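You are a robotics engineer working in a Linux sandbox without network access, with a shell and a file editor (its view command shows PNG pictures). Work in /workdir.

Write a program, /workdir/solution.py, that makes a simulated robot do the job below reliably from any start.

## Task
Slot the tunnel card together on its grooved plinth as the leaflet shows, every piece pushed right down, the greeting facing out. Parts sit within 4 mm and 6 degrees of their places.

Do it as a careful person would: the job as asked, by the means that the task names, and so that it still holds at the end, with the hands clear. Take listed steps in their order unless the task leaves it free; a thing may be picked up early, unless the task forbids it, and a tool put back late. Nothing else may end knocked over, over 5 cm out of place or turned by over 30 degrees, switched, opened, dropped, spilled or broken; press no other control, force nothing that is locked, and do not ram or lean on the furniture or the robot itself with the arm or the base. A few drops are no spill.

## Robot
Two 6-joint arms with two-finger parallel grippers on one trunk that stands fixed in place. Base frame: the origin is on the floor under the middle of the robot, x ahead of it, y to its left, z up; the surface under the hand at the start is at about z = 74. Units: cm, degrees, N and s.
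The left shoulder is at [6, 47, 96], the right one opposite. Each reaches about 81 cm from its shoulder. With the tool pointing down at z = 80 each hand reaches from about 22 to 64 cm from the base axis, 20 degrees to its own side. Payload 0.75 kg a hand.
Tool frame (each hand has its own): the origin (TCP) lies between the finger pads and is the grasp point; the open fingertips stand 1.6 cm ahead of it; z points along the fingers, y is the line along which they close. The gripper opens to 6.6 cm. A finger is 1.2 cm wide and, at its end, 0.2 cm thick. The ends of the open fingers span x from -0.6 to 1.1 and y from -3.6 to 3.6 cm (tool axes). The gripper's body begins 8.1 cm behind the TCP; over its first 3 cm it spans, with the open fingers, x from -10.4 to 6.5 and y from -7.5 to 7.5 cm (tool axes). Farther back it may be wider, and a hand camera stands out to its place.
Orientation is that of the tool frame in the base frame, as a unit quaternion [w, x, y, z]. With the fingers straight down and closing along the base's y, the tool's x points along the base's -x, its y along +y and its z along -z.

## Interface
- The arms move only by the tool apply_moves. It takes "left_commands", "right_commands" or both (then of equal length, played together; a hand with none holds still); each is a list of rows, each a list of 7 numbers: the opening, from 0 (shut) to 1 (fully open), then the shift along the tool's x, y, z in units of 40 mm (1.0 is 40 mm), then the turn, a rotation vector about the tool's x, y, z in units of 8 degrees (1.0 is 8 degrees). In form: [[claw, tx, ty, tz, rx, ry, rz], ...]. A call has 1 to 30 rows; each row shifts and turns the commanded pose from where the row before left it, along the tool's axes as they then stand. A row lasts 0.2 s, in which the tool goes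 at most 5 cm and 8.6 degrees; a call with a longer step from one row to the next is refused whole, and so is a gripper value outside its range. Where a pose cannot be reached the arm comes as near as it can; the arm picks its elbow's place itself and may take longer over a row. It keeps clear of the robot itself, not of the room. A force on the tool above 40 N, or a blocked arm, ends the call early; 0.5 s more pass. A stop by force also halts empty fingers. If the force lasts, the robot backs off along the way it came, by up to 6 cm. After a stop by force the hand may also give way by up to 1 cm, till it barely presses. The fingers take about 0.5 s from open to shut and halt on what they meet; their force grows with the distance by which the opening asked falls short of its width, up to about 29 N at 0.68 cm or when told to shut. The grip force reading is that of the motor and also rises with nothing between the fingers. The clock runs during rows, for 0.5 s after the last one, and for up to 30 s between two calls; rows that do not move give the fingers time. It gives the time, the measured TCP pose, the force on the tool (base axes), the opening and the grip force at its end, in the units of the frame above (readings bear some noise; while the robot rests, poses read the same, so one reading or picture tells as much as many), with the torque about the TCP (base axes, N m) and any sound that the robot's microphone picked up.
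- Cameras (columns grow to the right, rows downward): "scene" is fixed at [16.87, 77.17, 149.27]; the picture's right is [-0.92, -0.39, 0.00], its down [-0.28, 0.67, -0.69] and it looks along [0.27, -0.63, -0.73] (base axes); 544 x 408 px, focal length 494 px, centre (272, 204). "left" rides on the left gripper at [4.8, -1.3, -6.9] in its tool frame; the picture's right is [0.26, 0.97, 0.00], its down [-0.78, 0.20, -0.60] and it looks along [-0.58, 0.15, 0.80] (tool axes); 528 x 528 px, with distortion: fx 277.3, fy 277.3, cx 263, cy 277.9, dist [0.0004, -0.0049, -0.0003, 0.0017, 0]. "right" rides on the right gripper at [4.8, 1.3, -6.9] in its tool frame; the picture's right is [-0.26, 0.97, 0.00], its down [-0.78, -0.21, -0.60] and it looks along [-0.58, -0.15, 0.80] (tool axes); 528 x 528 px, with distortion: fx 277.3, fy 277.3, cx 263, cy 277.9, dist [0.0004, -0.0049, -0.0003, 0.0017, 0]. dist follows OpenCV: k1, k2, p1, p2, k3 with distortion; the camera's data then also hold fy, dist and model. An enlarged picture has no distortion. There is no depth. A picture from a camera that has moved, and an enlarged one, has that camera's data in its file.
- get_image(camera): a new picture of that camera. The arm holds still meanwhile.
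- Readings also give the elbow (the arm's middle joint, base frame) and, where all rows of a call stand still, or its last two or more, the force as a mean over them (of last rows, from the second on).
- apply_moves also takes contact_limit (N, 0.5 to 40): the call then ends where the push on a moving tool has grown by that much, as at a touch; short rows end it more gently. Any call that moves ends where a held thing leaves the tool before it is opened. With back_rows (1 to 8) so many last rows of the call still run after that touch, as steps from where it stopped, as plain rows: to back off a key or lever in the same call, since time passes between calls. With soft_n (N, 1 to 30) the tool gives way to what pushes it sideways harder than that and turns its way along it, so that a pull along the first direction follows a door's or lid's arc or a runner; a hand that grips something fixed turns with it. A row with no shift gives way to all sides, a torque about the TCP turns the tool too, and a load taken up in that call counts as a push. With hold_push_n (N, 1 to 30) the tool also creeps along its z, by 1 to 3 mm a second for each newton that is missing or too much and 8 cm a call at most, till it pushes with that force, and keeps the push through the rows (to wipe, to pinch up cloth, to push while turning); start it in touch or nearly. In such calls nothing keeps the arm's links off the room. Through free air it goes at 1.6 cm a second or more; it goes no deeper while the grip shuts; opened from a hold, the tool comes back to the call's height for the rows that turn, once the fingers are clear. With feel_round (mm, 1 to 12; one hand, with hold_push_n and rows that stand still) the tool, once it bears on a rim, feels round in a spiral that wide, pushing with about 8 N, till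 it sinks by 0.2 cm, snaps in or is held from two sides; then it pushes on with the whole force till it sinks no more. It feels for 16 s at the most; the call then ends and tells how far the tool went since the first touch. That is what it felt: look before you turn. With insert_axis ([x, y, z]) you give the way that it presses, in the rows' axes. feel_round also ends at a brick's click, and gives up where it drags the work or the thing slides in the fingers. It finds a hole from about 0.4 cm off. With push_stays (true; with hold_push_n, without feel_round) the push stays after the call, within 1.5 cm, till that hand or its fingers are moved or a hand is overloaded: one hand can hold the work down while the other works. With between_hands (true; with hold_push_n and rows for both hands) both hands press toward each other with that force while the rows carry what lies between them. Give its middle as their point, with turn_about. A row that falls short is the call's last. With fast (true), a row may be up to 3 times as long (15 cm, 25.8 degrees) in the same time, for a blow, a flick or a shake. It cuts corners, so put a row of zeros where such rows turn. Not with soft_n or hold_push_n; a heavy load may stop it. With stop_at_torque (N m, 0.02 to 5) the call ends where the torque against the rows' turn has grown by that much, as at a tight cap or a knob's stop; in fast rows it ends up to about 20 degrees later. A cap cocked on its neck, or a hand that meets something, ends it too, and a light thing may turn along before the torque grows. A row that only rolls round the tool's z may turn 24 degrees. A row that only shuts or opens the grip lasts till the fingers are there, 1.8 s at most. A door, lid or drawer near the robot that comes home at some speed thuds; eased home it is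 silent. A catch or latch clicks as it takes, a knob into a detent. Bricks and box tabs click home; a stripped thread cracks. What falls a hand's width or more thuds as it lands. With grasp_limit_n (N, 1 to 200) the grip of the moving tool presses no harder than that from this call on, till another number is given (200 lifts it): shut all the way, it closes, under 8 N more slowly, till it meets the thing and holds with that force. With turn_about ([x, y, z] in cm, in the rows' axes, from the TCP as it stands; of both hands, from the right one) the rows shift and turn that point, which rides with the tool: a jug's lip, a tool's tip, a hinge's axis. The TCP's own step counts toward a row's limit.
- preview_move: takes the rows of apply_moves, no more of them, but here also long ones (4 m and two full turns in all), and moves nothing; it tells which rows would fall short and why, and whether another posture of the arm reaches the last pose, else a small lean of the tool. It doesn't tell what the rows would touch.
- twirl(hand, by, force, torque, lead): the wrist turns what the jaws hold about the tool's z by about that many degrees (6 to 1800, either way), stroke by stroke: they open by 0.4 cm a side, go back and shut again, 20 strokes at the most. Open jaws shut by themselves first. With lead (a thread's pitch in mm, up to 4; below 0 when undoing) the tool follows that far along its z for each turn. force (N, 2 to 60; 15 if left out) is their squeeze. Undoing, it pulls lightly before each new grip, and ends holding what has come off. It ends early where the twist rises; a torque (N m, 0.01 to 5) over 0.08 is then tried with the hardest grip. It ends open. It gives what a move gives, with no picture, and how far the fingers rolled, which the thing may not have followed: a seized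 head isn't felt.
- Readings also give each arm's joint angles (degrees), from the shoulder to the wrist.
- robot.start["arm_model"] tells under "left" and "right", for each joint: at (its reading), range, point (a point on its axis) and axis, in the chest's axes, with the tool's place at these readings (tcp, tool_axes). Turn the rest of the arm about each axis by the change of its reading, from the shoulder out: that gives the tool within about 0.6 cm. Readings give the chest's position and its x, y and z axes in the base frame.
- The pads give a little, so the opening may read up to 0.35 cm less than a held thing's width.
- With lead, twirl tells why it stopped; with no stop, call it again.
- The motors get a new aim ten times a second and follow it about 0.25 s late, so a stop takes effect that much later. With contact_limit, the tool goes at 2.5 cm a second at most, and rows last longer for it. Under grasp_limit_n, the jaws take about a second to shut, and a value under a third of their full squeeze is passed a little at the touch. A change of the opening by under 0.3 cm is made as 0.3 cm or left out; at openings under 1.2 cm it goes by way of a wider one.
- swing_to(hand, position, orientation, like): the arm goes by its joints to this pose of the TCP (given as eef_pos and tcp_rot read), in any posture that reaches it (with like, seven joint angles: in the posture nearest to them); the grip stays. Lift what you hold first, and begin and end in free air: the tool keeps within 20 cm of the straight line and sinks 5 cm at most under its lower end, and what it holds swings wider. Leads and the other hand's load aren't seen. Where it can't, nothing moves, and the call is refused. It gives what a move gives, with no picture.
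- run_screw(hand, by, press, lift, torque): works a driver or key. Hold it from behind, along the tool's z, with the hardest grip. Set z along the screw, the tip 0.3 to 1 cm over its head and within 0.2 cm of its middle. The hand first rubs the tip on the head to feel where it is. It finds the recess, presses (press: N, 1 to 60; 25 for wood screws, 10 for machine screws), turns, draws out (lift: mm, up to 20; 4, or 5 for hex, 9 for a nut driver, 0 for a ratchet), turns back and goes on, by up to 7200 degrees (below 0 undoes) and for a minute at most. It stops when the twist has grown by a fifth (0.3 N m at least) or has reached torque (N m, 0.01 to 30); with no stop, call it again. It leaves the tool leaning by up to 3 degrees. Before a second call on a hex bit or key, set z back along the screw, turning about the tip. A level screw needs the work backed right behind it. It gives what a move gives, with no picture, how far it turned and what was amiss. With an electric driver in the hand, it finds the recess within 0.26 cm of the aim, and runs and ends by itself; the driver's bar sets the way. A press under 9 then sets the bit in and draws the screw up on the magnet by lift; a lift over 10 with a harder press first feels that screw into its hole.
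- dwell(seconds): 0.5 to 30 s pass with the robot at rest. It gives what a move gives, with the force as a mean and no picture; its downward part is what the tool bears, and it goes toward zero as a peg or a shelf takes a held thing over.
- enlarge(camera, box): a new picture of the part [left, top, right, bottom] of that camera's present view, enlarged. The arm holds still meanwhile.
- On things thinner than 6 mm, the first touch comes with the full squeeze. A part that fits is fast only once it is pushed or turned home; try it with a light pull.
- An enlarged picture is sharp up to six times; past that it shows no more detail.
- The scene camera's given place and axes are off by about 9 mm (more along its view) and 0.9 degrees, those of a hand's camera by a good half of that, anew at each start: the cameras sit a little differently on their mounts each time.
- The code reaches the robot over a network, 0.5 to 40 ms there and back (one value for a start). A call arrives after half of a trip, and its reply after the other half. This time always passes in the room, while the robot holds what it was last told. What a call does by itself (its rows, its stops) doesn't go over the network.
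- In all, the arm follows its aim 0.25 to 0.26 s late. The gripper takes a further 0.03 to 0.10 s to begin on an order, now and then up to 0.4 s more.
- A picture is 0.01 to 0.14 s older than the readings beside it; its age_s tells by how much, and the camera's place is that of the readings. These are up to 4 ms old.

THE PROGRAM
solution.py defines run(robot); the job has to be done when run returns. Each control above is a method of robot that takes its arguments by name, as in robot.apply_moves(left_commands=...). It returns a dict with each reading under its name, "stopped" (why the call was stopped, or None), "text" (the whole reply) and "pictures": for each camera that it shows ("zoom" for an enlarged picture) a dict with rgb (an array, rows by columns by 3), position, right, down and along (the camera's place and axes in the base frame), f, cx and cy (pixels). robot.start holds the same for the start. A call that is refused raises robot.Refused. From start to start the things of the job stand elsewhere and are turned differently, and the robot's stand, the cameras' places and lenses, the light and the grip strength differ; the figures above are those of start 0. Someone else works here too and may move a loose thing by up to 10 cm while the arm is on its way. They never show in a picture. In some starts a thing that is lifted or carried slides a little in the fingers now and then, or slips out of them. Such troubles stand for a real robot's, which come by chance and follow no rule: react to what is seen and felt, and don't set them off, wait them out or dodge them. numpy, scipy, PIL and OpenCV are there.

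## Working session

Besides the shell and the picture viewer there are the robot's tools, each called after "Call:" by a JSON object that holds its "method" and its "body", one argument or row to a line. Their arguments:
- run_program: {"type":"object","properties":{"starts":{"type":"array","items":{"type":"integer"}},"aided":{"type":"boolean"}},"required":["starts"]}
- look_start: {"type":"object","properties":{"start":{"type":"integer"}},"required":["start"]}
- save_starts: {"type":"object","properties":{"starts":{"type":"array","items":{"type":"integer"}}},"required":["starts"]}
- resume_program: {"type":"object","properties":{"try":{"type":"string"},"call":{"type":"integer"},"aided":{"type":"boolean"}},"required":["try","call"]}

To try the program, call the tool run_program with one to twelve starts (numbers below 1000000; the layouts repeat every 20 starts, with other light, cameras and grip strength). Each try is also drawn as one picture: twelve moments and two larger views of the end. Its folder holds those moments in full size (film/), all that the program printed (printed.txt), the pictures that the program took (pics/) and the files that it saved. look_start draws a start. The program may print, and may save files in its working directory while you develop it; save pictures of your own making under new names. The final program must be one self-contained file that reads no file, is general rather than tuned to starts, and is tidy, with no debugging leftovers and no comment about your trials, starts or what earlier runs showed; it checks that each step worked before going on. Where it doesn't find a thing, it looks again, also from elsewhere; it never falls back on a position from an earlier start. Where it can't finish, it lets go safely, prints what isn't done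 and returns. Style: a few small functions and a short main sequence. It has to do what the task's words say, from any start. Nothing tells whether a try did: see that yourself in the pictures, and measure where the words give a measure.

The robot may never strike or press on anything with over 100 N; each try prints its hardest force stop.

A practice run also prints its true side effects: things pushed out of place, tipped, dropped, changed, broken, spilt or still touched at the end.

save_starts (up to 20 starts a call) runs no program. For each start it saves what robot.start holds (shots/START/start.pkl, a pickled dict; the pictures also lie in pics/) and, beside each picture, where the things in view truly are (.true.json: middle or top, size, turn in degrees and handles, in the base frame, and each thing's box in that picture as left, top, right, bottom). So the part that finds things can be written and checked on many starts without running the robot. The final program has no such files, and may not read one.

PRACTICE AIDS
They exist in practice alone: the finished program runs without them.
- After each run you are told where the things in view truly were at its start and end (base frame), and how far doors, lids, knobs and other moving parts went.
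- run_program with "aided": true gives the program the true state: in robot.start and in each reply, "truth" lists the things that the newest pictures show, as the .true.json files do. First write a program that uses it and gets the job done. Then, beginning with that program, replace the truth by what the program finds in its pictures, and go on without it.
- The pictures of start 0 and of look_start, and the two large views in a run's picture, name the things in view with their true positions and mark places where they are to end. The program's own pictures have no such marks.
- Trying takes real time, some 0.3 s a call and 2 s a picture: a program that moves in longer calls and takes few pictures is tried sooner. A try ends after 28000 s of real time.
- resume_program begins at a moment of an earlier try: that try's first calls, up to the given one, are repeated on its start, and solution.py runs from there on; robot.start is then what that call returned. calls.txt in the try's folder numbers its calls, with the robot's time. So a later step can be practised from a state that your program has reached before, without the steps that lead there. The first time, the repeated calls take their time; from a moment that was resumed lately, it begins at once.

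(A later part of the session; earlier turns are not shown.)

```bash
cd /workdir && sed -n 420,860p solution.py
```

```text
        tries += rng.normal(size=tries.shape) @ np.linalg.cholesky(inv(stiffness)).T
        tries[:len(best)] = best
    return best[0]


@dataclass
class Fit:
    pose: np.ndarray
    share: float           # the share of the visible edge points that lie on edges in the pictures
    least: float           # that share for the way of moving in which it is least
    stiffness: np.ndarray  # the inverse covariance of the pose's twist


def fit(views, shape, guess, spread, blockers=()):
    """Fits a shape's edges to the views, from a guess that is off by about the twist spread."""
    spread, T = np.array(spread, float), guess
    _, weight, motion = scan_all(views, shape, T, 1, blockers)
    if len(weight) < 8:
        return Fit(guess, 0.0, 0.0, np.diag(spread ** -2))
    reach = int(np.clip(2.5 * np.percentile(norm(motion * spread, axis=1), 80), 4, 70))
    T = T @ twist(best_twist(*scan_all(views, shape, T, reach, blockers), spread))
    for reach, tolerance in ((3, 2.0), (2, 1.0), (2, 0.6)):
        contrast, weight, motion = scan_all(views, shape, T, reach, blockers)
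        if len(weight) < 8:
            return Fit(guess, 0.0, 0.0, np.diag(spread ** -2))
        rows, top = np.arange(len(weight)), contrast[:, 1:-1].argmax(1) + 1
        before, peak, after = (contrast[rows, top + k] for k in (-1, 0, 1))
        found = (peak > 0.3) & (peak >= before) & (peak >= after)
        offset = (top - contrast.shape[1] // 2 + (before - after) / (2 * (before - 2 * peak + after) - 1e-9) * found) / 2
        drift, step = untwist(inv(guess) @ T), np.zeros(6)
        for _ in range(4):
            miss = offset - motion @ step
            trust = found * weight / (1 + (miss / tolerance) ** 2) ** 2
            stiffness = motion.T @ (motion * trust[:, None]) + np.diag(spread ** -2)
            step = np.linalg.solve(stiffness, motion.T @ (trust * offset) - drift / spread ** 2)
        T = T @ twist(step)
    agreed = weight * (found & (abs(miss) < 0.8))
    told, possible = (motion.T @ (motion * w[:, None]) + np.diag(spread ** -2) for w in (agreed, weight))
    return Fit(T, agreed.sum() / weight.sum(), eigh(told, possible, eigvals_only=True)[0], stiffness)


def nearest_fit(views, shape, guess, spreads, blockers=()):
    """Fits with wider and wider spreads; a wider one is believed only if it matches clearly better."""
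    fits = [fit(views, shape, guess, spread, blockers) for spread in spreads]
    return fits[np.argmax([found.share - 0.06 * rank for rank, found in enumerate(fits)])]


# ---------------------------------------------------------------- the plinth

GROOVE_HALF = 0.123


class Plinth(Slab):
    """Origin in the middle of the top, x along the grooves, y to the back."""
    half, height = np.array([8.0, 7.5]), 2.4
    grooves = [(0, 5.8 - 2 * k, 6.57) for k in range(5)] + [(-5.3, -4.2, 0.85), (5.3, -4.2, 0.85), (0, -6.2, 3.655)]

    def __init__(self, pieces=()):
        marks, filled = [], [piece.groove for piece in pieces]
        for index, (x, y, half) in enumerate(self.grooves):
            if index not in filled:
                c = np.array([(-half, -GROOVE_HALF, 0), (half, -GROOVE_HALF, 0),
                              (half, GROOVE_HALF, 0), (-half, GROOVE_HALF, 0)]) + (x, y, 0)
                marks += [edge(c[k - 1], c[k], 0.7, dark=1, weight=1 if k % 2 else 3) for k in range(4)]
        cards = [piece.kind.body.at(piece.seat) for piece in pieces]
        super().__init__(rounded(*self.half, 0.4), -self.height, 0.0, 0.7, marks, cards)


def plinth_patterns(scale):
    """What the plinth's top looks like from above: where it is brown, and where it has dark lines."""
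    x, y = np.meshgrid(*[(np.arange(24 * scale) + 0.5) / scale - 12] * 2)
    top = (abs(x) < Plinth.half[0]) & (abs(y) < Plinth.half[1])
    rim = (abs(x) < Plinth.half[0] + 1.5) & (abs(y) < Plinth.half[1] + 1.5) & ~top
    lines = sum((abs(x - a) < half) & (abs(y - b) < 0.2) for a, b, half in Plinth.grooves)
    lines = cv2.GaussianBlur(lines.astype(np.float32), (0, 0), 0.2 * scale)
    return ((top / top.sum() - 0.5 * rim / rim.sum()).astype(np.float32),
            (lines / lines.sum() - top / top.sum()).astype(np.float32))


def detect_plinth(view, near, half, shape, spread, blockers=()):
    """Searches the level of the point near, half cm to each side of it, for the plinth."""
    scale = 6
    colours = np.nan_to_num(view.plan(shift(*near), (half + 12, half + 12), scale), nan=50) + 6
    smooth = cv2.morphologyEx(colours, cv2.MORPH_CLOSE, np.ones((5, 5)))
    brown = np.clip((np.log(smooth[..., 0] / smooth[..., 2]) - 0.1) / 0.2, 0, 1)
    dark = np.clip(np.log(smooth.sum(2) / colours.sum(2)) / 0.6, 0, 1) * brown
    top, lines = plinth_patterns(scale)
    hits = []
    for angle in range(0, 360, 4):
        spin = cv2.getRotationMatrix2D((12 * scale - 0.5,) * 2, -angle, 1)
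        score = (cv2.matchTemplate(brown, cv2.warpAffine(top, spin, top.shape), cv2.TM_CCORR)
                 + 3 * cv2.matchTemplate(dark, cv2.warpAffine(lines, spin, top.shape), cv2.TM_CCORR))
        _, value, _, place = cv2.minMaxLoc(score)
        hits.append((value, angle, place))
    _, angle, place = max(hits)
    guess = shift(*near) @ shift(*(np.array(place) / scale - half)) @ turn("z", angle)
    fits = []
    for quarter, y in ((0, 0), (2, 0), (0, 1.5), (0, -1.5), (2, 1.5), (2, -1.5), (1, 0), (3, 0)):
        T = guess @ turn("z", 90 * quarter) @ shift(y=y)
        fits.append(fit([view], shape, fit([view], shape, T, spread, blockers).pose, np.array(spread) / 2, blockers))
        if fits[-1].least > 0.65:
            break
    return max(fits, key=lambda f: f.share + f.least)


# ---------------------------------------------------------------- the pieces and their holders

HALF_CARD, HOLDER_HEIGHT, GROOVE_DEPTH = 0.1, 1.1, 1.2
NOTCH_X, NOTCH_DEPTH, SLOT_DEPTH = 5.14, 0.8, 1.1
UPRIGHT, TOE_ANGLE = turn("x", 90), 12.0


def mirrored(right_half):
    return [*right_half, *((-x, y) for x, y in reversed(right_half))]


class Kind(Slab):
    """A cut of card. Origin in the middle of its lower edge, x to the right, y up, z to the front.
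    face: where its colour is read; grips: fingertip places and the hand's tilts there, best first;
    lean: how far it leans forward while it feels for its groove; 0 if it has no groove."""

    def __init__(self, right_half, spacing, face, grips, lean=0):
        super().__init__(mirrored(right_half), -HALF_CARD, HALF_CARD, spacing)
        self.toe, self.foot = (max(x for x, y in right_half if y <= top) for top in (0, 0.3))
        self.height = max(y for _, y in right_half)
        slot = edge(*((x, -GROOVE_HALF, HOLDER_HEIGHT) for x in (-self.foot, self.foot)), spacing)
        self.holder = Slab(rounded(self.foot + 0.72, 0.92, 0.3), 0, HOLDER_HEIGHT, spacing,
                           [slot], [self.body.at(UPRIGHT)])
        self.face = np.array([(x, y, HALF_CARD) for x, y in mirrored(list(itertools.product(*face)))])
        self.grips, self.lean = grips, lean


def comb():
    slot = [(0.14, SLOT_DEPTH), (0.14, 0.45), (0.5, 0)]
    return slot + [(x + dx, y) for x in (2, 4) for dx, y in [(-a, b) for a, b in slot[::-1]] + slot] + [(5, 0), (5, 3.4)]


KINDS = {
    "panel": Kind([(6.3, 0), (6.5, 0.3), (6.5, 11.2), (5.49, 11.2), (5.29, 10.8), (5.29, 10.4), (4.99, 10.4),
                   (4.99, 10.8), (4.79, 11.2)], 0.35, face=((5.2, 5.5, 5.8), np.arange(4, 9.5, 0.3)),
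                  grips=[(4.0, 8.7, 45), *((4.8, 9.5, tilt) for tilt in (45, 55, 35, 65, 25)), (5.1, 9.8, 55)], lean=7),
    "strip": Kind(comb(), 0.25, face=(np.arange(0.2, 4.8, 0.4), (2.2, 2.6)),
                  grips=[(x, 2.3, tilt) for x in (-0.6, 1.4) for tilt in (20, 10, 30, 40)] + [(3.6, 2.2, 50)]),
    "butterfly": Kind([(0.6, 0), (0.8, 0.3), (0.8, 3.62), (1.0, 3.68), (1.25, 3.9), (1.35, 4.2), (1.3, 4.42),
                       (1.5, 4.47), (1.65, 4.65), (1.85, 5.0), (2.15, 5.27), (2.45, 5.45), (2.58, 5.68), (2.5, 5.9),
                       (2.25, 6.0), (1.6, 5.98), (1.0, 5.8), (0.55, 5.52), (0.15, 5.2), (0.1, 5.4)], 0.15,
                      face=(np.arange(0.05, 1.2, 0.12), np.arange(4, 5.2, 0.12)),
                      grips=[(0.9, 4.8, tilt) for tilt in (45, 55, 35, 62)] + [(1.25, 5.05, 40), (1.25, 5.05, 32)],
                      lean=3),
    "plaque": Kind([(3.4, 0), (3.6, 0.3), (3.6, 3.6)], 0.2, face=(np.arange(0.2, 3.4, 0.4), (2.2, 2.8)),
                   grips=[(x, 2.65, tilt) for tilt in (0, 5, 15) for x in (-1, 1)] + [(2.6, 2.4, 45), (2.6, 2.4, 58)],
                   lean=3),
}

# In the leaflet's order: name, cut, colour as log ratios of red and blue to green, groove.
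PIECES = {
    "yellow back panel": ("panel", (0.12, -0.48), 0),
    "purple frame": ("panel", (0.38, 0.64), 1),
    "green frame": ("panel", (-0.13, -0.32), 2),
    "pink frame": ("panel", (0.32, 0.1), 3),
    "white frame": ("panel", (0.03, -0.06), 4),
    "left strip": ("strip", (0.15, 0.17), None),
    "right strip": ("strip", (0.15, 0.17), None),
    "orange butterfly": ("butterfly", (0.23, -0.27), 5),
    "blue butterfly": ("butterfly", (-0.04, 0.05), 6),
    "greeting plaque": ("plaque", (0.08, -0.16), 7),
}

# The holders of the project board, from its middle: x to the right, y to the back.
BOARD_HALF = np.array([40.0, 14.0])
HOLDERS = [("panel", -31.8, 10), ("panel", -31.8, 0.5), ("panel", -31.8, -9), ("panel", 31.8, 10),
           ("panel", 31.8, 0.5), ("strip", -16.8, 5), ("strip", -16.8, -4.5), ("plaque", 16.8, 3),
           ("butterfly", 17, -9), ("butterfly", 29, -9)]


class Piece:
    """A piece. berth: its holder's pose on the board; seat: its pose on the plinth;
    holder, pose: where the holder and the piece were last seen.
    Its state goes from waiting (in the holder) by held and standing (at its seat, unchecked) to seated."""

    def __init__(self, name, berth):
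        cut, _, self.groove = PIECES[name]
        self.name, self.kind, self.berth = name, KINDS[cut], berth
        self.holder, self.pose, self.state = None, None, "waiting"
        if self.groove is None:
            height = KINDS["panel"].height - GROOVE_DEPTH - NOTCH_DEPTH - SLOT_DEPTH
            place = shift(-NOTCH_X if name.startswith("left") else NOTCH_X, Plinth.grooves[2][1], height)
            self.seats = [place @ turn("z", angle) @ UPRIGHT for angle in (90, -90)]
            self.depth = NOTCH_DEPTH + SLOT_DEPTH
        else:
            self.seats = [shift(*Plinth.grooves[self.groove][:2], -GROOVE_DEPTH) @ UPRIGHT]
            self.depth = GROOVE_DEPTH
        self.seat = self.seats[0]

    def tipped(self, side, height, share=1.0):
        """The piece's pose in its seat's frame, with the toe on one side at a height over the groove's mouth.
        It is tipped onto that toe by a share of the full angle; it also leans forward, which goes first."""
        toe, angles = shift(x=side * self.kind.toe), (share ** 4 * self.kind.lean, -share * side * TOE_ANGLE)
        return shift(y=self.depth + height) @ toe @ turn("x", angles[0]) @ turn("z", angles[1]) @ inv(toe)


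# ---------------------------------------------------------------- the work place

BOARD_TOP, PLINTH_TOP = 75.1, 77.5
TRUNK_FRONT, SHOULDER_RADIUS, ARM_GAP = -7.0, 10.0, 3.0
HOME = np.array([25.0, -15, 95, 0, 95, 25])
OPEN, SIGHT = 6.0, 20.0
BARE_PLINTH, NO_POINTS = Plinth(), np.zeros((0, 3))


def from_stand(bodies):
    x, _, z = np.vstack([body.corners for body in bodies]).T
    return min(np.maximum(x - STAND_FRONT, z - STAND_TOP).min(), *(body.distance(STAND_EDGE) for body in bodies))


def joint_steps(*stops):
    return [q for a, b in zip(stops, stops[1:]) for q in np.linspace(a, b, 1 + int(abs(b - a).max() / 4 + 0.99))[1:]]


def grow_way(start, goal, free, rng):
    """Grows trees of free joint poses from both ends till they meet; gives the stops on the way, or None."""
    weights, trees = np.array([3, 2.5, 2, 1, 1.2, 0.5]), ([[start]], [[goal]])

    def nearest(tree, q):
        return tree[np.argmin(norm(([way[-1] for way in tree] - q) * weights, axis=1))]

    def joined(a, b):
        return all(map(free, joint_steps(a, b)))

    for count in range(3000):
        mine, theirs = trees[count % 2], trees[1 - count % 2]
        aim = rng.normal(rng.choice([start, goal, HOME]), rng.uniform(10, 50) / weights)
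        way = nearest(mine, aim)
        q = way[-1] + (aim - way[-1]) * min(1, 30 / norm((aim - way[-1]) * weights))
        if joined(way[-1], q):
            mine.append(way + [q])
            if joined(q, nearest(theirs, q)[-1]):
                stops = (mine[-1] + nearest(theirs, q)[::-1])[::-1 if count % 2 else 1]
                for k in reversed(range(1, len(stops) - 1)):
                    if joined(stops[k - 1], stops[k + 1]):
                        del stops[k]
                return stops
    return None


class Cell:
    """The arms and what is known of the things round them."""

    def __init__(self, robot):
        self.robot = robot
        self.arms = [Arm(robot, "left"), Arm(robot, "right")]
        self.plinth = self.board = None
        self.last_moved = self.arms[0]
        self.pieces = []
        self.rng, self.variation = np.random.default_rng(1), np.zeros(3)

    def other(self, arm):
        return self.arms[arm is self.arms[0]]

    def bearer(self, piece):
        return next((arm for arm in self.arms if arm.load is piece), None)

    def placed(self):
        return [piece for piece in self.pieces if piece.state in ("standing", "seated")]

    def things(self, without=()):
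        """The shapes and poses of what stands on the board, but for the ones named."""
        things = {} if self.plinth is None else {"plinth": (BARE_PLINTH, self.plinth)}
        for piece in self.pieces:
            things[piece.name + " holder"] = piece.kind.holder, piece.holder
            if piece.state != "held":
                things[piece.name] = piece.kind, piece.pose if piece.state == "waiting" else self.plinth @ piece.seat
        return [thing for name, thing in things.items() if name not in without]

    def blockers(self, arm, without=()):
        """What may hide things from an arm's camera, besides its fingers."""
        other = self.other(arm)
        bodies = other.bodies(other.joints, other.width, laden=False)
        return bodies + [shape.body.at(T) for shape, T in self.things(without)]

    def fixtures(self, without=()):
        """Points on what stands on the board and on the leaflet behind it."""
        along, up = (grid.ravel() for grid in np.meshgrid(np.arange(-40, 41, 4), np.arange(0, 28, 4)))
        board = shift(44, 0, BOARD_TOP) @ turn("z", -90) if self.board is None else self.board
        return np.vstack([apply(board, np.c_[along, BOARD_HALF[1] + 3 + up / 4, up]),
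                          *(apply(T, shape.skin) for shape, T in self.things(without))])

    def neighbour(self, arm):
        """Points on the other arm."""
        other = self.other(arm)
        return np.vstack([body.cloud() for body in other.bodies(other.joints, other.opening)])

    def rooms(self, arm, q, points, neighbour=NO_POINTS, opening=None, laden=True):
        """How much room an arm has: from board, trunk, shoulder and stand, then part by part
        from some points, and beyond the gap that it has to keep from points of its neighbour.
        The robot guards its stand by its readings, so there the hand also counts as it is read."""
        opening = arm.opening if opening is None else opening
        bodies = arm.bodies(q, opening, laden)
        floor = BOARD_TOP + (0 if self.pieces else KINDS["panel"].height + 2)
        corners = np.vstack([body.corners for body in bodies])
        from_shoulder = norm(np.clip(corners - arm.shoulder, (-99, -99, 0), 99), axis=1)
        return np.array([corners[:, 2].min() - floor, corners[:, 0].min() - TRUNK_FRONT,
                         from_shoulder.min() - SHOULDER_RADIUS, from_stand(bodies),
                         from_stand(arm.hand(arm.forward(q), opening)) + 0.4,
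                         *(body.distance(points) for body in bodies),
                         *(body.distance(neighbour) - ARM_GAP for body in bodies)])

    def route(self, arm, goal):
        """Joint aims to the joints goal: the direct way if it is clear, else higher up or round about.
        Where an end is tight, the way has to gain room as it leaves it."""
        around, start = (self.fixtures(), self.neighbour(arm)), arm.aim
        ends = [(q, self.rooms(arm, q, *around) - 0.2) for q in (start, goal)]

        def raised(q, height):
            return arm.joints_for(shift(z=height) @ arm.tool_at(q))

        def free(q):
            needed = np.minimum(*(rooms + 0.03 * abs(q - end).max() for end, rooms in ends)).clip(max=1.8)
            return arm.slack(q) > -4 and np.all(self.rooms(arm, q, *around) > needed)

        for a, b in ((0, 0), (6, 0), (0, 6), (6, 6), (13, 13)):
            aims = joint_steps(start, raised(start, a), raised(goal, b), goal)
            if all(map(free, aims[::-1])):
                return aims
        stops = grow_way(start, goal, free, self.rng)
        if stops is None:
            raise Trouble(f"no clear way for the {arm.side} arm")
        return joint_steps(*stops)

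    def travel(self, arm, goal, opening):
        """Goes to the joints goal. Empty fingers close to the opening at the start, or open to it at the end."""
        opening = 0 if arm.load else opening
        arm.opening = min(arm.opening, opening)
        self.last_moved = arm
        arm.play(self.route(arm, goal) + [goal], rest=3, opening=opening)
        arm.learn_sag()

    def park(self, arm):
        if abs(arm.aim - HOME).max() > 1:
            self.travel(arm, HOME, OPEN)

    def sighting(self, arm, target, bearing, elevation, distance, roll):
        """The joints that point the camera at a target."""
        camera = (shift(*target) @ turn("z", bearing - 90) @ turn("x", -90 - elevation) @ shift(z=-distance)
                  @ turn("z", roll) @ turn("x", -SIGHT))
        return arm.joints_for(camera @ inv(arm.mount))

    def watch(self, arm, points, bearing, elevation, distance, blockers=(), coming=()):
        """Brings the camera to where it sees these points past the blockers, from as near the wished
        direction as may be. coming are the bodies of the other arm at places where it is going to be."""
        target, options = (points.min(0) + points.max(0)) / 2, []
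        wish = self.variation + (bearing, elevation, distance)
        for *change, roll in itertools.product((0, -15, 15, -30, 30, -50, 50, -75, 75), (0, -10, 10, 20, 30),
                                               (0, -4, 4, 9), range(0, 360, 30)):
            q = self.sighting(arm, target, *(wish + change), roll)
            if arm.slack(q) > 5:
                options.append((norm(np.divide(change, (150, 80, 30))) + abs(q - arm.aim).max() / 1200, q))
        around = self.fixtures(), np.vstack([self.neighbour(arm), *(body.cloud() for body in coming)])
        best = np.inf, None
        for cost, q in sorted(options, key=lambda option: option[0]):
            if cost > best[0]:
                break
            view = View(arm.lens, arm.camera_at(q), q, [STAND, *arm.fingers(arm.tool_at(q), OPEN)])
            cost += 1.5 * (1 - view.sees(points, [*blockers, *coming]).mean())
            if cost < best[0] and self.rooms(arm, q, *around, OPEN).min() > 2:
                best = cost, q
        if best[1] is None:
            raise Trouble(f"no place from which the {arm.side} camera sees {target.round()}")
        self.travel(arm, best[1], OPEN)


# ---------------------------------------------------------------- finding the plinth, and the arms' errors by it

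ERROR_SPREAD = np.array([0.5, 0.5, 0.5, 0.3, 0.5, 0.3, 1, 1, 1, 2.5, 2.5, 2.5, 0.35, 0.35, 0.35, 0.5, 0.5, 0.5])
MODEL_NOISE = np.diag(np.array([0.025, 0.025, 0.025, 0.05, 0.05, 0.05]) ** 2)
SURE = 0.55


def patch(middle, half_x, half_y, count=7):
    return np.array([np.add(middle, (x, y, 0)) for x in np.linspace(-half_x, half_x, count)
                     for y in np.linspace(-half_y, half_y, count)])


def search_plinth(cell, arm):
    """Looks over the table from one place after another till the plinth is seen."""
    for x, y in ((42, 10), (42, -5), (42, 25), (32, 5), (52, 5), (40, -20)):
        near = (x, y, PLINTH_TOP)
        cell.watch(arm, patch(near, 13, 18), 30 * arm.sign, 60, 36)
        found = detect_plinth(arm.look(), near, 22, BARE_PLINTH, (0.7, 0.7, 1.5, 3, 3, 2))
        if found.least > SURE:
            return level(found.pose, PLINTH_TOP)
    raise Trouble("the plinth was not found")


def solve_errors(sightings, plinth):
    """Fits the errors of the arms and the plinth's place to sightings of the plinth.
    Gives the plinth's pose and by how many deviations each sighting misses."""
    arms = list(dict.fromkeys(arm for arm, *_ in sightings))
    whitening = [np.linalg.cholesky(inv(inv(stiffness) + MODEL_NOISE)).T for *_, stiffness in sightings]

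    def misses(v):
        T, errors = shift(*v[:3]) @ turn("z", v[3]), dict(zip(arms, v[4:].reshape(-1, 18)))
        return np.array([W @ untwist(inv(arm.camera_at(q, errors[arm]) @ seen) @ T)
                         for (arm, q, seen, _), W in zip(sightings, whitening)])

    def residuals(v, trust):
        prior = v[4:] / np.tile(ERROR_SPREAD, len(arms))
        return np.r_[(misses(v) * trust[:, None]).ravel(), prior, (v[2] - PLINTH_TOP) / 0.05]

    v, trust = np.r_[plinth[:3, 3], heading(plinth), *(arm.errors for arm in arms)], np.ones(len(sightings))
    for _ in range(5):
        v = least_squares(residuals, v, method="lm", xtol=1e-3, ftol=1e-3, args=(trust,)).x
        size = norm(misses(v), axis=1)
        trust = 1 / np.sqrt(1 + (size / 4) ** 4)
        if size.max() < 4:
            break
    for arm, errors in zip(arms, v[4:].reshape(-1, 18)):
        arm.errors = errors
    return shift(*v[:3]) @ turn("z", v[3]), size


def varied_viewpoints(cell, arm, count):
    """Views of the plinth in postures that differ as much as may be, in an order that is short to go."""
    around, chosen = (cell.fixtures(), cell.neighbour(arm)), []
    free = [cell.sighting(arm, cell.plinth[:3, 3], *sight)
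            for sight in cell.rng.uniform((-120, 40, 23, 0), (120, 85, 35, 360), (1500, 4))]
    free = np.array([q for q in free if arm.slack(q) > 5 and abs(q[3]) < 110 and abs(q[5]) < 130
                     and cell.rooms(arm, q, *around).min() > 2])
    gaps = norm(free - arm.aim, axis=1)
    for _ in range(count):
        chosen.append(free[gaps.argmax()])
        gaps = np.minimum(gaps, norm((free - chosen[-1]) * (3, 2, 1.5, 1, 1.5, 0.7), axis=1))
    order = [arm.aim]
    while chosen:
        order.append(chosen.pop(np.argmin([abs(q - order[-1]).max() for q in chosen])))
    return order[1:]


def sight_plinth(cell, arm):
    """Sightings of the plinth by one arm, from all round."""
    sightings = []
```

```bash
cd /workdir && sed -n 860,1260p solution.py
```

```text
    sightings = []
    for q in varied_viewpoints(cell, arm, 13):
        cell.travel(arm, q, OPEN)
        view = arm.look(apply(cell.plinth, BARE_PLINTH.body.corners), 1.0 if len(sightings) > 3 else 3.0)
        found = fit([view], BARE_PLINTH, cell.plinth, (0.3, 0.3, 0.4, 0.7, 0.7, 0.7))
        if found.least < SURE:
            found = detect_plinth(view, cell.plinth[:3, 3], 12, BARE_PLINTH, (0.5, 0.5, 1, 3, 3, 2))
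        if found.least > SURE:
            sightings.append((arm, view.joints, inv(view.camera) @ found.pose, found.stiffness))
            cell.plinth, _ = solve_errors(sightings, cell.plinth)
    cell.park(arm)
    return sightings


def calibrate(cell):
    """Measures the errors of both arms from many views of the plinth."""
    for arm in cell.arms:
        arm.errors = np.zeros(18)
        cell.park(arm)
    cell.plinth = search_plinth(cell, cell.arms[0])
    rounds = [sight_plinth(cell, arm) for arm in cell.arms]
    if min(map(len, rounds)) < 9:
        raise Trouble("the plinth was seen too seldom")
    cell.plinth, misses = solve_errors(rounds[0] + rounds[1], cell.plinth)
    if (misses > 6).sum() > 2 or max(abs(arm.errors / ERROR_SPREAD).max() for arm in cell.arms) > 7:
        raise Trouble("the views of the plinth disagree")


# ---------------------------------------------------------------- finding the board and telling the pieces apart

def holder_pattern(scale):
    """Where the board is tan from above, against the rings round the holders."""
    x, y = np.meshgrid(*[(np.arange(2 * h * scale) + 0.5) / scale - h for h in (44, 24)])
    tops, rings = (sum((abs(x - a) < KINDS[cut].foot + 0.72 + more) & (abs(y - b) < 0.92 + more)
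                       for cut, a, b in HOLDERS) for more in (0, 1.5))
    return ((1.4 * tops - 0.4 * rings) / tops.sum()).astype(np.float32)


def match_board(views, middle):
    """The pose of the board, by its holders, near a middle; and how well they match."""
    scale, slack = 4, 16
    near = shift(*middle, BOARD_TOP + HOLDER_HEIGHT) @ turn("z", -90)
    plans = np.log(np.array([view.plan(near, (44 + slack, 24 + slack), scale) for view in views]) + 6)
    red, green, blue = np.nan_to_num(plans).transpose(3, 0, 1, 2)
    tan = ((red - blue > 0.5) & (green - blue > red - green) & (red - green > 0.15)).max(0).astype(np.float32)
    pattern, hits = holder_pattern(scale), []
    for angle in np.arange(-12, 12.1, 0.5):
        spin = cv2.getRotationMatrix2D((44 * scale - 0.5, 24 * scale - 0.5), -angle, 1)
        score = cv2.matchTemplate(tan, cv2.warpAffine(pattern, spin, pattern.shape[::-1]), cv2.TM_CCORR)
        _, value, _, place = cv2.minMaxLoc(score)
        hits.append((value, angle, place))
    _, angle, place = max(hits)
    board = near @ shift(*(np.array(place) / scale - slack), -HOLDER_HEIGHT) @ turn("z", angle)
    holders = Group([(KINDS[cut].holder, shift(x, y)) for cut, x, y in HOLDERS])
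    for spread in (0.6, 0.2):
        cards = [KINDS[cut].body.at(board @ shift(x, y + 0.3) @ UPRIGHT) for cut, x, y in HOLDERS]
        found = fit(views, holders, board, (spread, spread, 0.1, 0.1, 0.1, spread), cards)
        board = level(found.pose, BOARD_TOP)
    return board, found.share


def tints(view, points, blockers):
    """The colours of those points that the view shows, as log ratios of red and blue to green."""
    shown = view.sees(points, blockers)
    red, green, blue = np.log(view.colours(view.pixels(points)[None])[0][shown] + 6).T
    return np.c_[red - green, blue - green]


def name_pieces(views, board):
    """The pieces in the leaflet's order, told apart by cut and colour; none if one is hidden."""
    holders = [board @ shift(x, y) for _, x, y in HOLDERS]
    cards = [KINDS[cut].body.at(T @ UPRIGHT) for (cut, _, _), T in zip(HOLDERS, holders)]
    ground = apply(board, patch((0, 0, 0), *(BOARD_HALF - 1.5), 20))
    greys = [np.median(tints(view, ground, cards), axis=0) for view in views]
    costs = []
    for (cut, _, _), T, card in zip(HOLDERS, holders, cards):
        face, others = apply(T @ UPRIGHT, KINDS[cut].face), [c for c in cards if c is not card]
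        seen = np.vstack([tints(view, face, others) - grey for view, grey in zip(views, greys)
                          if apply(inv(T), view.camera[:3, 3])[1] < -5] or [np.zeros((0, 2))])
        if len(seen) < len(face) / 3:
            return []
        costs.append([norm(seen.mean(0) - colour) ** 2 + 99 * (cut != c) for c, colour, _ in PIECES.values()])
    _, order = linear_sum_assignment(np.transpose(costs))
    return [Piece(name, shift(*HOLDERS[k][1:])) for name, k in zip(PIECES, order)]


def survey(cell):
    """Finds the board, and the first time the pieces on it, with more views as long as something is missing."""
    views, (x, y) = [], (cell.plinth if cell.board is None else cell.board)[:2, 3]
    for bearing, elevation in ((0, 52), (25, 60), (-25, 50), (0, 42)):
        for arm in cell.arms:
            cell.watch(arm, patch((x, y - 25 * arm.sign, PLINTH_TOP + 2), 14, 16), bearing * arm.sign, elevation, 38)
            views.append(arm.look())
            cell.park(arm)
        board, match = match_board(views, (x, y))
        pieces = (cell.pieces or name_pieces(views, board)) if match > 0.35 else []
        if pieces:
            cell.board, cell.pieces = board, pieces
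            for piece in pieces:
                piece.holder = board @ piece.berth
                piece.pose = piece.holder @ UPRIGHT
            return
    raise Trouble("the board with its pieces was not found")


# ---------------------------------------------------------------- pushing the plinth round to face the robot

GYRATION, PUSH_HEIGHT, NEAREST_PLINTH = 10.6, PLINTH_TOP - 1.0, 33.3


def list_pushes():
    """Pushes with a fingertip, as complex numbers in the plinth's frame: place, normal, force and length."""
    return np.array([(1j ** quarter * complex(across * Plinth.half[quarter % 2], -Plinth.half[1 - quarter % 2]),
                      1j ** (quarter + 1), 1j ** (quarter + 1) * np.exp(1j * slant), length)
                     for quarter, across, slant, length in itertools.product(
                         range(4), (-0.8, -0.4, 0, 0.4, 0.8), (-0.3, 0, 0.3), (0.8, 1.7, 3.2, 5.5))]).T


def pushed(place, facing, pushes, share=1.0):
    """Where a share of each push takes a plinth that slides on its corners."""
    point, _, force, length = pushes
    angle = (point.conj() * force).imag / GYRATION ** 2 * length.real * share
    return place + facing * force * length * share * np.exp(0.5j * angle), facing * np.exp(1j * angle)


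def astray(cell, place):
    """How far a place on the board is from the plinth's best one: at the front, between the arms.
    Nearer to the robot counts for less, as long as that leaves the hands room before its stand."""
    nearest = NEAREST_PLINTH - cell.board[0, 3]
    off = place - complex(np.clip(cell.board[1, 3], -2, 3.5), np.clip(nearest + 1.5, -5.5, -1.5))
    return np.hypot(off.real, np.max([off.imag, -0.5 * off.imag, 2.5 * (nearest - place.imag)], axis=0))


def rank_pushes(cell):
    """The pushes that bring the plinth toward its best place, best first.
    Each is judged with the best one after it, of those that have not been turned down."""
    on_board, pushes = inv(cell.board) @ cell.plinth, list_pushes()
    posts = np.array([complex(x + k * KINDS[cut].foot, y) for cut, x, y in HOLDERS for k in (-1, -0.5, 0, 0.5, 1)])
    posts = posts[abs(posts.real) < 20]

    def cost(place, facing):
        finger = place + facing * (pushes[0] - pushes[1])
        total = 9 * np.clip(2.3 - abs(finger[..., None] - posts).min(-1), 0, None)
        for share in (0.5, 1.0):
            there, turned = pushed(place, facing, pushes, share)
            seen = (posts - there[..., None]) / turned[..., None]
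            gap = np.maximum(abs(seen.real) - Plinth.half[0], abs(seen.imag) - Plinth.half[1]).min(-1)
            total = total + 3 * np.clip(1.5 - gap, 0, None) + 3 * np.clip(abs(there.imag + 1) - 6.5, 0, None)
        return total, abs(np.angle(turned, deg=True)) / 4 + 0.7 * astray(cell, there), there, turned

    start = np.array(complex(*on_board[:2, 3])), np.exp(1j * np.radians(heading(on_board)))
    risk, rest, places, facings = cost(*start)
    later = np.add(*cost(places[:, None], facings[:, None])[:2])
    for _ in pushes.T:
        best = np.argmin(risk + 0.25 * rest + np.minimum(later.min(1) + 0.5, rest))
        yield pushes[:, best]
        risk[best] = later[:, best] = np.inf


def push_poses(cell, push, tilt, bearing):
    """The tool's way for a push, with the hand leaning by tilt toward bearing; and the plinth's poses."""
    tool = turn("z", bearing + 180) @ turn("y", -tilt) @ DOWN @ shift(z=-TIP)
    tips = np.vstack([np.linspace(f.corners[:4], f.corners[4:8], 12).reshape(-1, 3) for f in Arm.fingers(tool, 0)])
    tips = tips[tips[:, 2] < PLINTH_TOP - PUSH_HEIGHT]
    way, plinths = [], []
    for share, gap in ((0, 1.0), (0, 0), (0.25, 0), (0.5, 0), (0.75, 0), (1, 0), (1, 0.8)):
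        place, facing = pushed(0, 1, push, share)
        plinths.append(cell.plinth @ shift(place.real, place.imag) @ turn("z", np.angle(facing, deg=True)))
        normal = plinths[-1][:3, :3] @ (push[1].real, push[1].imag, 0)
        point = apply(plinths[-1], (push[0].real, push[0].imag, 0)) - normal * (gap + (tips @ normal).max())
        if tool[:3, 2] @ normal < -0.25:
            return None
        way.append(shift(*point[:2], PUSH_HEIGHT) @ tool)
    return way, plinths


def plan_push(cell):
    """The best push that an arm can make with room to spare: the arm and its way."""
    standing = np.vstack([NO_POINTS, *(apply(piece.seat, piece.kind.skin) for piece in cell.placed())])
    fixed = cell.fixtures(["plinth", *(piece.name for piece in cell.placed())])
    arms = sorted((arm for arm in cell.arms if not arm.load), key=lambda arm: arm.sign * cell.plinth[1, 3])
    for push in rank_pushes(cell):
        for tilt, bearing in itertools.product((15, 30, 45, 55, 0), range(60, 301, 30)):
            way, plinths = push_poses(cell, push, tilt, bearing) or ([], [])
            for arm in arms if way else []:
                poses = [shift(z=5) @ way[0], *way, shift(z=5) @ way[-1]]
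                if all(arm.slack(q := arm.joints_for(T)) > 4
                       and cell.rooms(arm, q, np.vstack([fixed, apply(P, standing)]), opening=0).min() > 0.8
                       for T, P in zip(poses, [plinths[0], *plinths, plinths[-1]])):
                    return arm, poses, plinths[-1]
    raise Trouble("the plinth cannot be pushed")


def track_plinth(view, shape, guess, blockers=()):
    """Fits the plinth to a view, from a guess that is off by a centimetre or two."""
    rough = fit([view], shape, guess, (0.9, 0.9, 0.15, 0.3, 0.3, 5), blockers)
    return fit([view], shape, rough.pose, (0.2, 0.2, 0.15, 0.3, 0.3, 1), blockers)


def refind_plinth(cell, view, shape):
    """Searches a view for the plinth, all round the place where it was."""
    if not cell.placed():
        return detect_plinth(view, cell.plinth[:3, 3], 14, shape, (0.5, 0.5, 0.15, 0.3, 0.3, 2))
    steps = np.arange(-10, 11, 2.5)
    return max((track_plinth(view, shape, cell.plinth @ shift(x, y) @ turn("z", angle))
                for x, y, angle in itertools.product(steps, steps, (0, -16, 16))), key=lambda f: f.share + f.least)


def locate_plinth(cell, arm):
    """Measures the plinth's pose; searches for it if it is not where it was."""
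    shape = Plinth(cell.placed())
    for bearing, elevation in ((15, 62), (-15, 50), (45, 70), (0, 40)):
        cell.watch(arm, patch(cell.plinth[:3, 3], 10, 10), bearing * arm.sign, elevation, 30)
        found = track_plinth(arm.look(apply(cell.plinth, shape.body.corners), 3.0), shape, cell.plinth)
        if found.least < SURE:
            found = refind_plinth(cell, arm.look(), shape)
        if found.least > SURE:
            cell.plinth = level(found.pose, PLINTH_TOP)
            return
    if cell.placed():
        raise Trouble("the plinth is lost from sight")
    cell.plinth = search_plinth(cell, arm)


def push_plinth(cell):
    arm, poses, expected = plan_push(cell)
    cell.park(cell.other(arm))
    cell.travel(arm, arm.joints_for(poses[0]), 0)
    arm.move(poses[1])
    arm.settle(poses[1], poses[2], tolerance=0.3)
    arm.move(*poses[2:], step=0.8)
    cell.plinth = expected
    locate_plinth(cell, arm)


def arrange(cell):
    """Finds the plinth and the board, and pushes the plinth to the board's front, between the arms,
    till it faces the robot. The leeway is wide with pieces on the plinth, and it grows with each push."""
    locate_plinth(cell, next(arm for arm in cell.arms if not arm.load))
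    survey(cell)
    for pushes in range(12 if cell.placed() else 45):
        on_board, leeway = inv(cell.board) @ cell.plinth, (2.3 if cell.placed() else 0.9) + pushes / 25
        if abs(heading(on_board)) < 4 * leeway and astray(cell, complex(*on_board[:2, 3])) < 1.5 * leeway:
            return survey(cell) if pushes else None
        push_plinth(cell)
    if not cell.placed():
        raise Trouble("the plinth would not face the robot")


# ---------------------------------------------------------------- choosing how to hold a piece

PICK_OPENING, RETAKE_OPENING, RELEASE_OPENING = 1.6, 1.1, 0.75
APPROACH, HOVER = 3.0, 5.0


@dataclass(eq=False)
class Grasp:
    arm: Arm
    tool: np.ndarray          # the tool's pose in the piece's frame
    cost: float
    seat: np.ndarray = None   # for putting down: the seat,
    side: int = 0             # the toe that goes first,
    short: float = 0.0        # and how far above its seat it has to be let go


def held(arm):
    return Grasp(arm, inv(arm.hold), 0.0)


def tool_on(x, y, tilt, camera):
    """The pose of a hand whose fingertips are at x, y on a card and that tilts to the right from above it."""
    axes = np.array([(camera, 0, 0), (0, 0, camera), (0, -1, 0)], float).T
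    return shift(x, y) @ turn("z", -tilt) @ pose(axes) @ shift(z=-TIP)


def grasps(cell, piece):
    """The ways to hold a piece by its top: either arm, either side of it, the camera to either side."""
    for (rank, (x, y, tilt)), side, camera in itertools.product(enumerate(piece.kind.grips), (1, -1), (1, -1)):
        for arm in cell.arms:
            yield Grasp(arm, tool_on(side * x, y, side * tilt, camera), 0.04 * rank + 0.1 * (camera != side))


def rim_grasps(cell, piece, spacing):
    """The ways to hold a piece anywhere round its rim."""
    rim, outline = piece.kind.rim, np.float32(piece.kind.rim[:, :2])
    for (x, y, _, along_x, along_y, *_), slant in itertools.product(rim[::round(spacing / piece.kind.spacing)], (0, -40, 40)):
        inward = complex(along_x, along_y) * 1j * np.exp(1j * np.radians(slant))
        tip = complex(x, y) + 1.35 * inward / np.cos(np.radians(slant))
        if all(cv2.pointPolygonTest(outline, (p.real, p.imag), True) > 0.4 for p in (tip, tip - 0.7 * inward)):
            for camera, arm in itertools.product((1, -1), cell.arms):
                yield Grasp(arm, tool_on(tip.real, tip.imag, -np.angle(inward * 1j, deg=True), camera), abs(slant) / 200)


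def strain(cell, arm, poses, points, opening):
    """How tight these poses are, for the joints and for room; infinite if they cannot be taken."""
    joints = [arm.joints_for(T) for T in poses]
    slack = min(map(arm.slack, joints))
    if slack < 2:
        return np.inf
    room = min(cell.rooms(arm, q, points, opening=opening, laden=False).min() for q in joints)
    return np.inf if room < -0.2 else max(0, 0.7 - room) + 2 * (room < 0.15) + max(0, 10 - slack) / 20


def takings(cell, piece):
    """The grasps with which a piece can be taken from where it stands."""
    points = cell.fixtures([piece.name])
    for grasp in grasps(cell, piece):
        T = piece.pose @ grasp.tool
        grasp.cost += strain(cell, grasp.arm, [T, T @ shift(z=-APPROACH), shift(z=3) @ T], points, RELEASE_OPENING)
        if grasp.cost < np.inf:
            yield grasp


def puttings(cell, piece, choice):
    """The ways in which a piece can be seated with these grasps."""
    points = cell.fixtures([piece.name])
    for grasp, seat, side in itertools.product(choice, piece.seats, (1, -1) if piece.kind.lean else (0,)):
        x, y, _ = apply(grasp.tool, (0, 0, TIP))
        lever = abs(side * piece.kind.toe - x)
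        if lever > 5 or (piece.kind.foot < 1 and lever > 1.2) or y < piece.depth or grasp.tool[1, 2] > -0.2:
            continue
        for short in (0,) if side else (0, 0.6):
            last = shift(y=short) @ grasp.tool
            poses = [last, last @ shift(z=-APPROACH), *(piece.tipped(side, y) @ grasp.tool for y in (-0.5, 1.5, HOVER))]
            cost = strain(cell, grasp.arm, [cell.plinth @ seat @ T for T in poses], points, RELEASE_OPENING)
            if cost < np.inf:
                yield Grasp(grasp.arm, grasp.tool, grasp.cost + cost + short + 0.03 * lever, seat, side, short)


def airy_places(*grips):
    """Poses in the air, square to the robot, at which the hands of these grasps come from above, each from its side."""
    for facing, tilt in itertools.product((-90, 90), range(0, 360, 15)):
        T = turn("z", facing) @ UPRIGHT @ turn("z", tilt)
        aslant = sum(norm((T @ grasp.tool)[:3, 2] - (0, 0.7 * grasp.arm.sign, -0.7)) for grasp in grips)
        pinch = np.mean([(T @ grasp.tool)[:3, 3] for grasp in grips], axis=0)
        if aslant < 0.8 * len(grips):
            for rank, place in enumerate(itertools.product((32, 27, 37), (0, 8, -8), (101, 96, 106))):
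                yield aslant + rank / 50, shift(*(place - pinch)) @ T


def meeting(cell, *grips):
    """A pose in the air at which a piece can be held with all these grasps at once, or None."""
    fixtures, best = cell.fixtures(), (0.3, None)
    for _, T in sorted(airy_places(*grips), key=lambda option: option[0]):
        if min(grasp.arm.slack(grasp.arm.joints_for(T @ grasp.tool)) for grasp in grips) < 4:
            continue
        cost = 0
        for one in grips:
            others = [body.cloud() for other in grips if other is not one
                      for body in other.arm.bodies(other.arm.joints_for(T @ other.tool), PICK_OPENING, False)]
            cost += strain(cell, one.arm, [T @ one.tool, T @ one.tool @ shift(z=-APPROACH)],
                           np.vstack([fixtures, *others]), PICK_OPENING)
        if cost == 0:
            return T
        best = min(best, (cost, T), key=lambda option: option[0])
    return best[1]


def hands_apart(one, other):
    if one.arm is other.arm or one.tool[:3, 2] @ other.tool[:3, 2] > 0.8:
        return False
    hands = [grasp.arm.hand(grasp.tool, PICK_OPENING) for grasp in (one, other)]
    return all(body.distance(np.vstack([part.cloud() for part in b])) > 0.6 for a, b in (hands, hands[::-1]) for body in a)


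def chains(cell, piece, takes):
    """Rows of grasps from one that takes a piece to one that seats it; the simplest come first."""
    def by_cost(options):
        return sorted(options, key=lambda chain: sum(grasp.cost for grasp in chain))

    direct = by_cost([put] for put in puttings(cell, piece, takes))
    yield from (chain for chain in direct if chain[0].cost < 1.5)
    puts = list(puttings(cell, piece, grasps(cell, piece)))
    yield from by_cost(itertools.product(takes, puts))
    yield from direct
    yield from by_cost(itertools.product(takes, rim_grasps(cell, piece, 2.5), puts))


def plan(cell, piece):
    """The grasps by which a piece gets into its seat, and the places at which it changes hands."""
    bearer = cell.bearer(piece)
    takes = [held(bearer)] if bearer else list(takings(cell, piece))
    apart = functools.cache(hands_apart)
    meet = functools.cache(functools.partial(meeting, cell))
    for chain in chains(cell, piece, takes):
        pairs = list(zip(chain, chain[1:]))
        if all(apart(*pair) for pair in pairs) and all(meet(*pair) is not None for pair in pairs):
            return chain, [meet(*pair) for pair in pairs]
    raise Trouble(f"no way to seat the {piece.name}")


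# ---------------------------------------------------------------- taking a piece

HOLD_SPREADS = [(0.1, 0.05, 0.1, 0.7, 0.7, 0.7), (0.25, 0.25, 0.15, 2, 1, 2), (0.7, 0.7, 0.15, 1, 1, 7)]


def rim(shape, T):
    return apply(T, shape.rim[::2, :3])


def locate_piece(cell, arm, piece):
```

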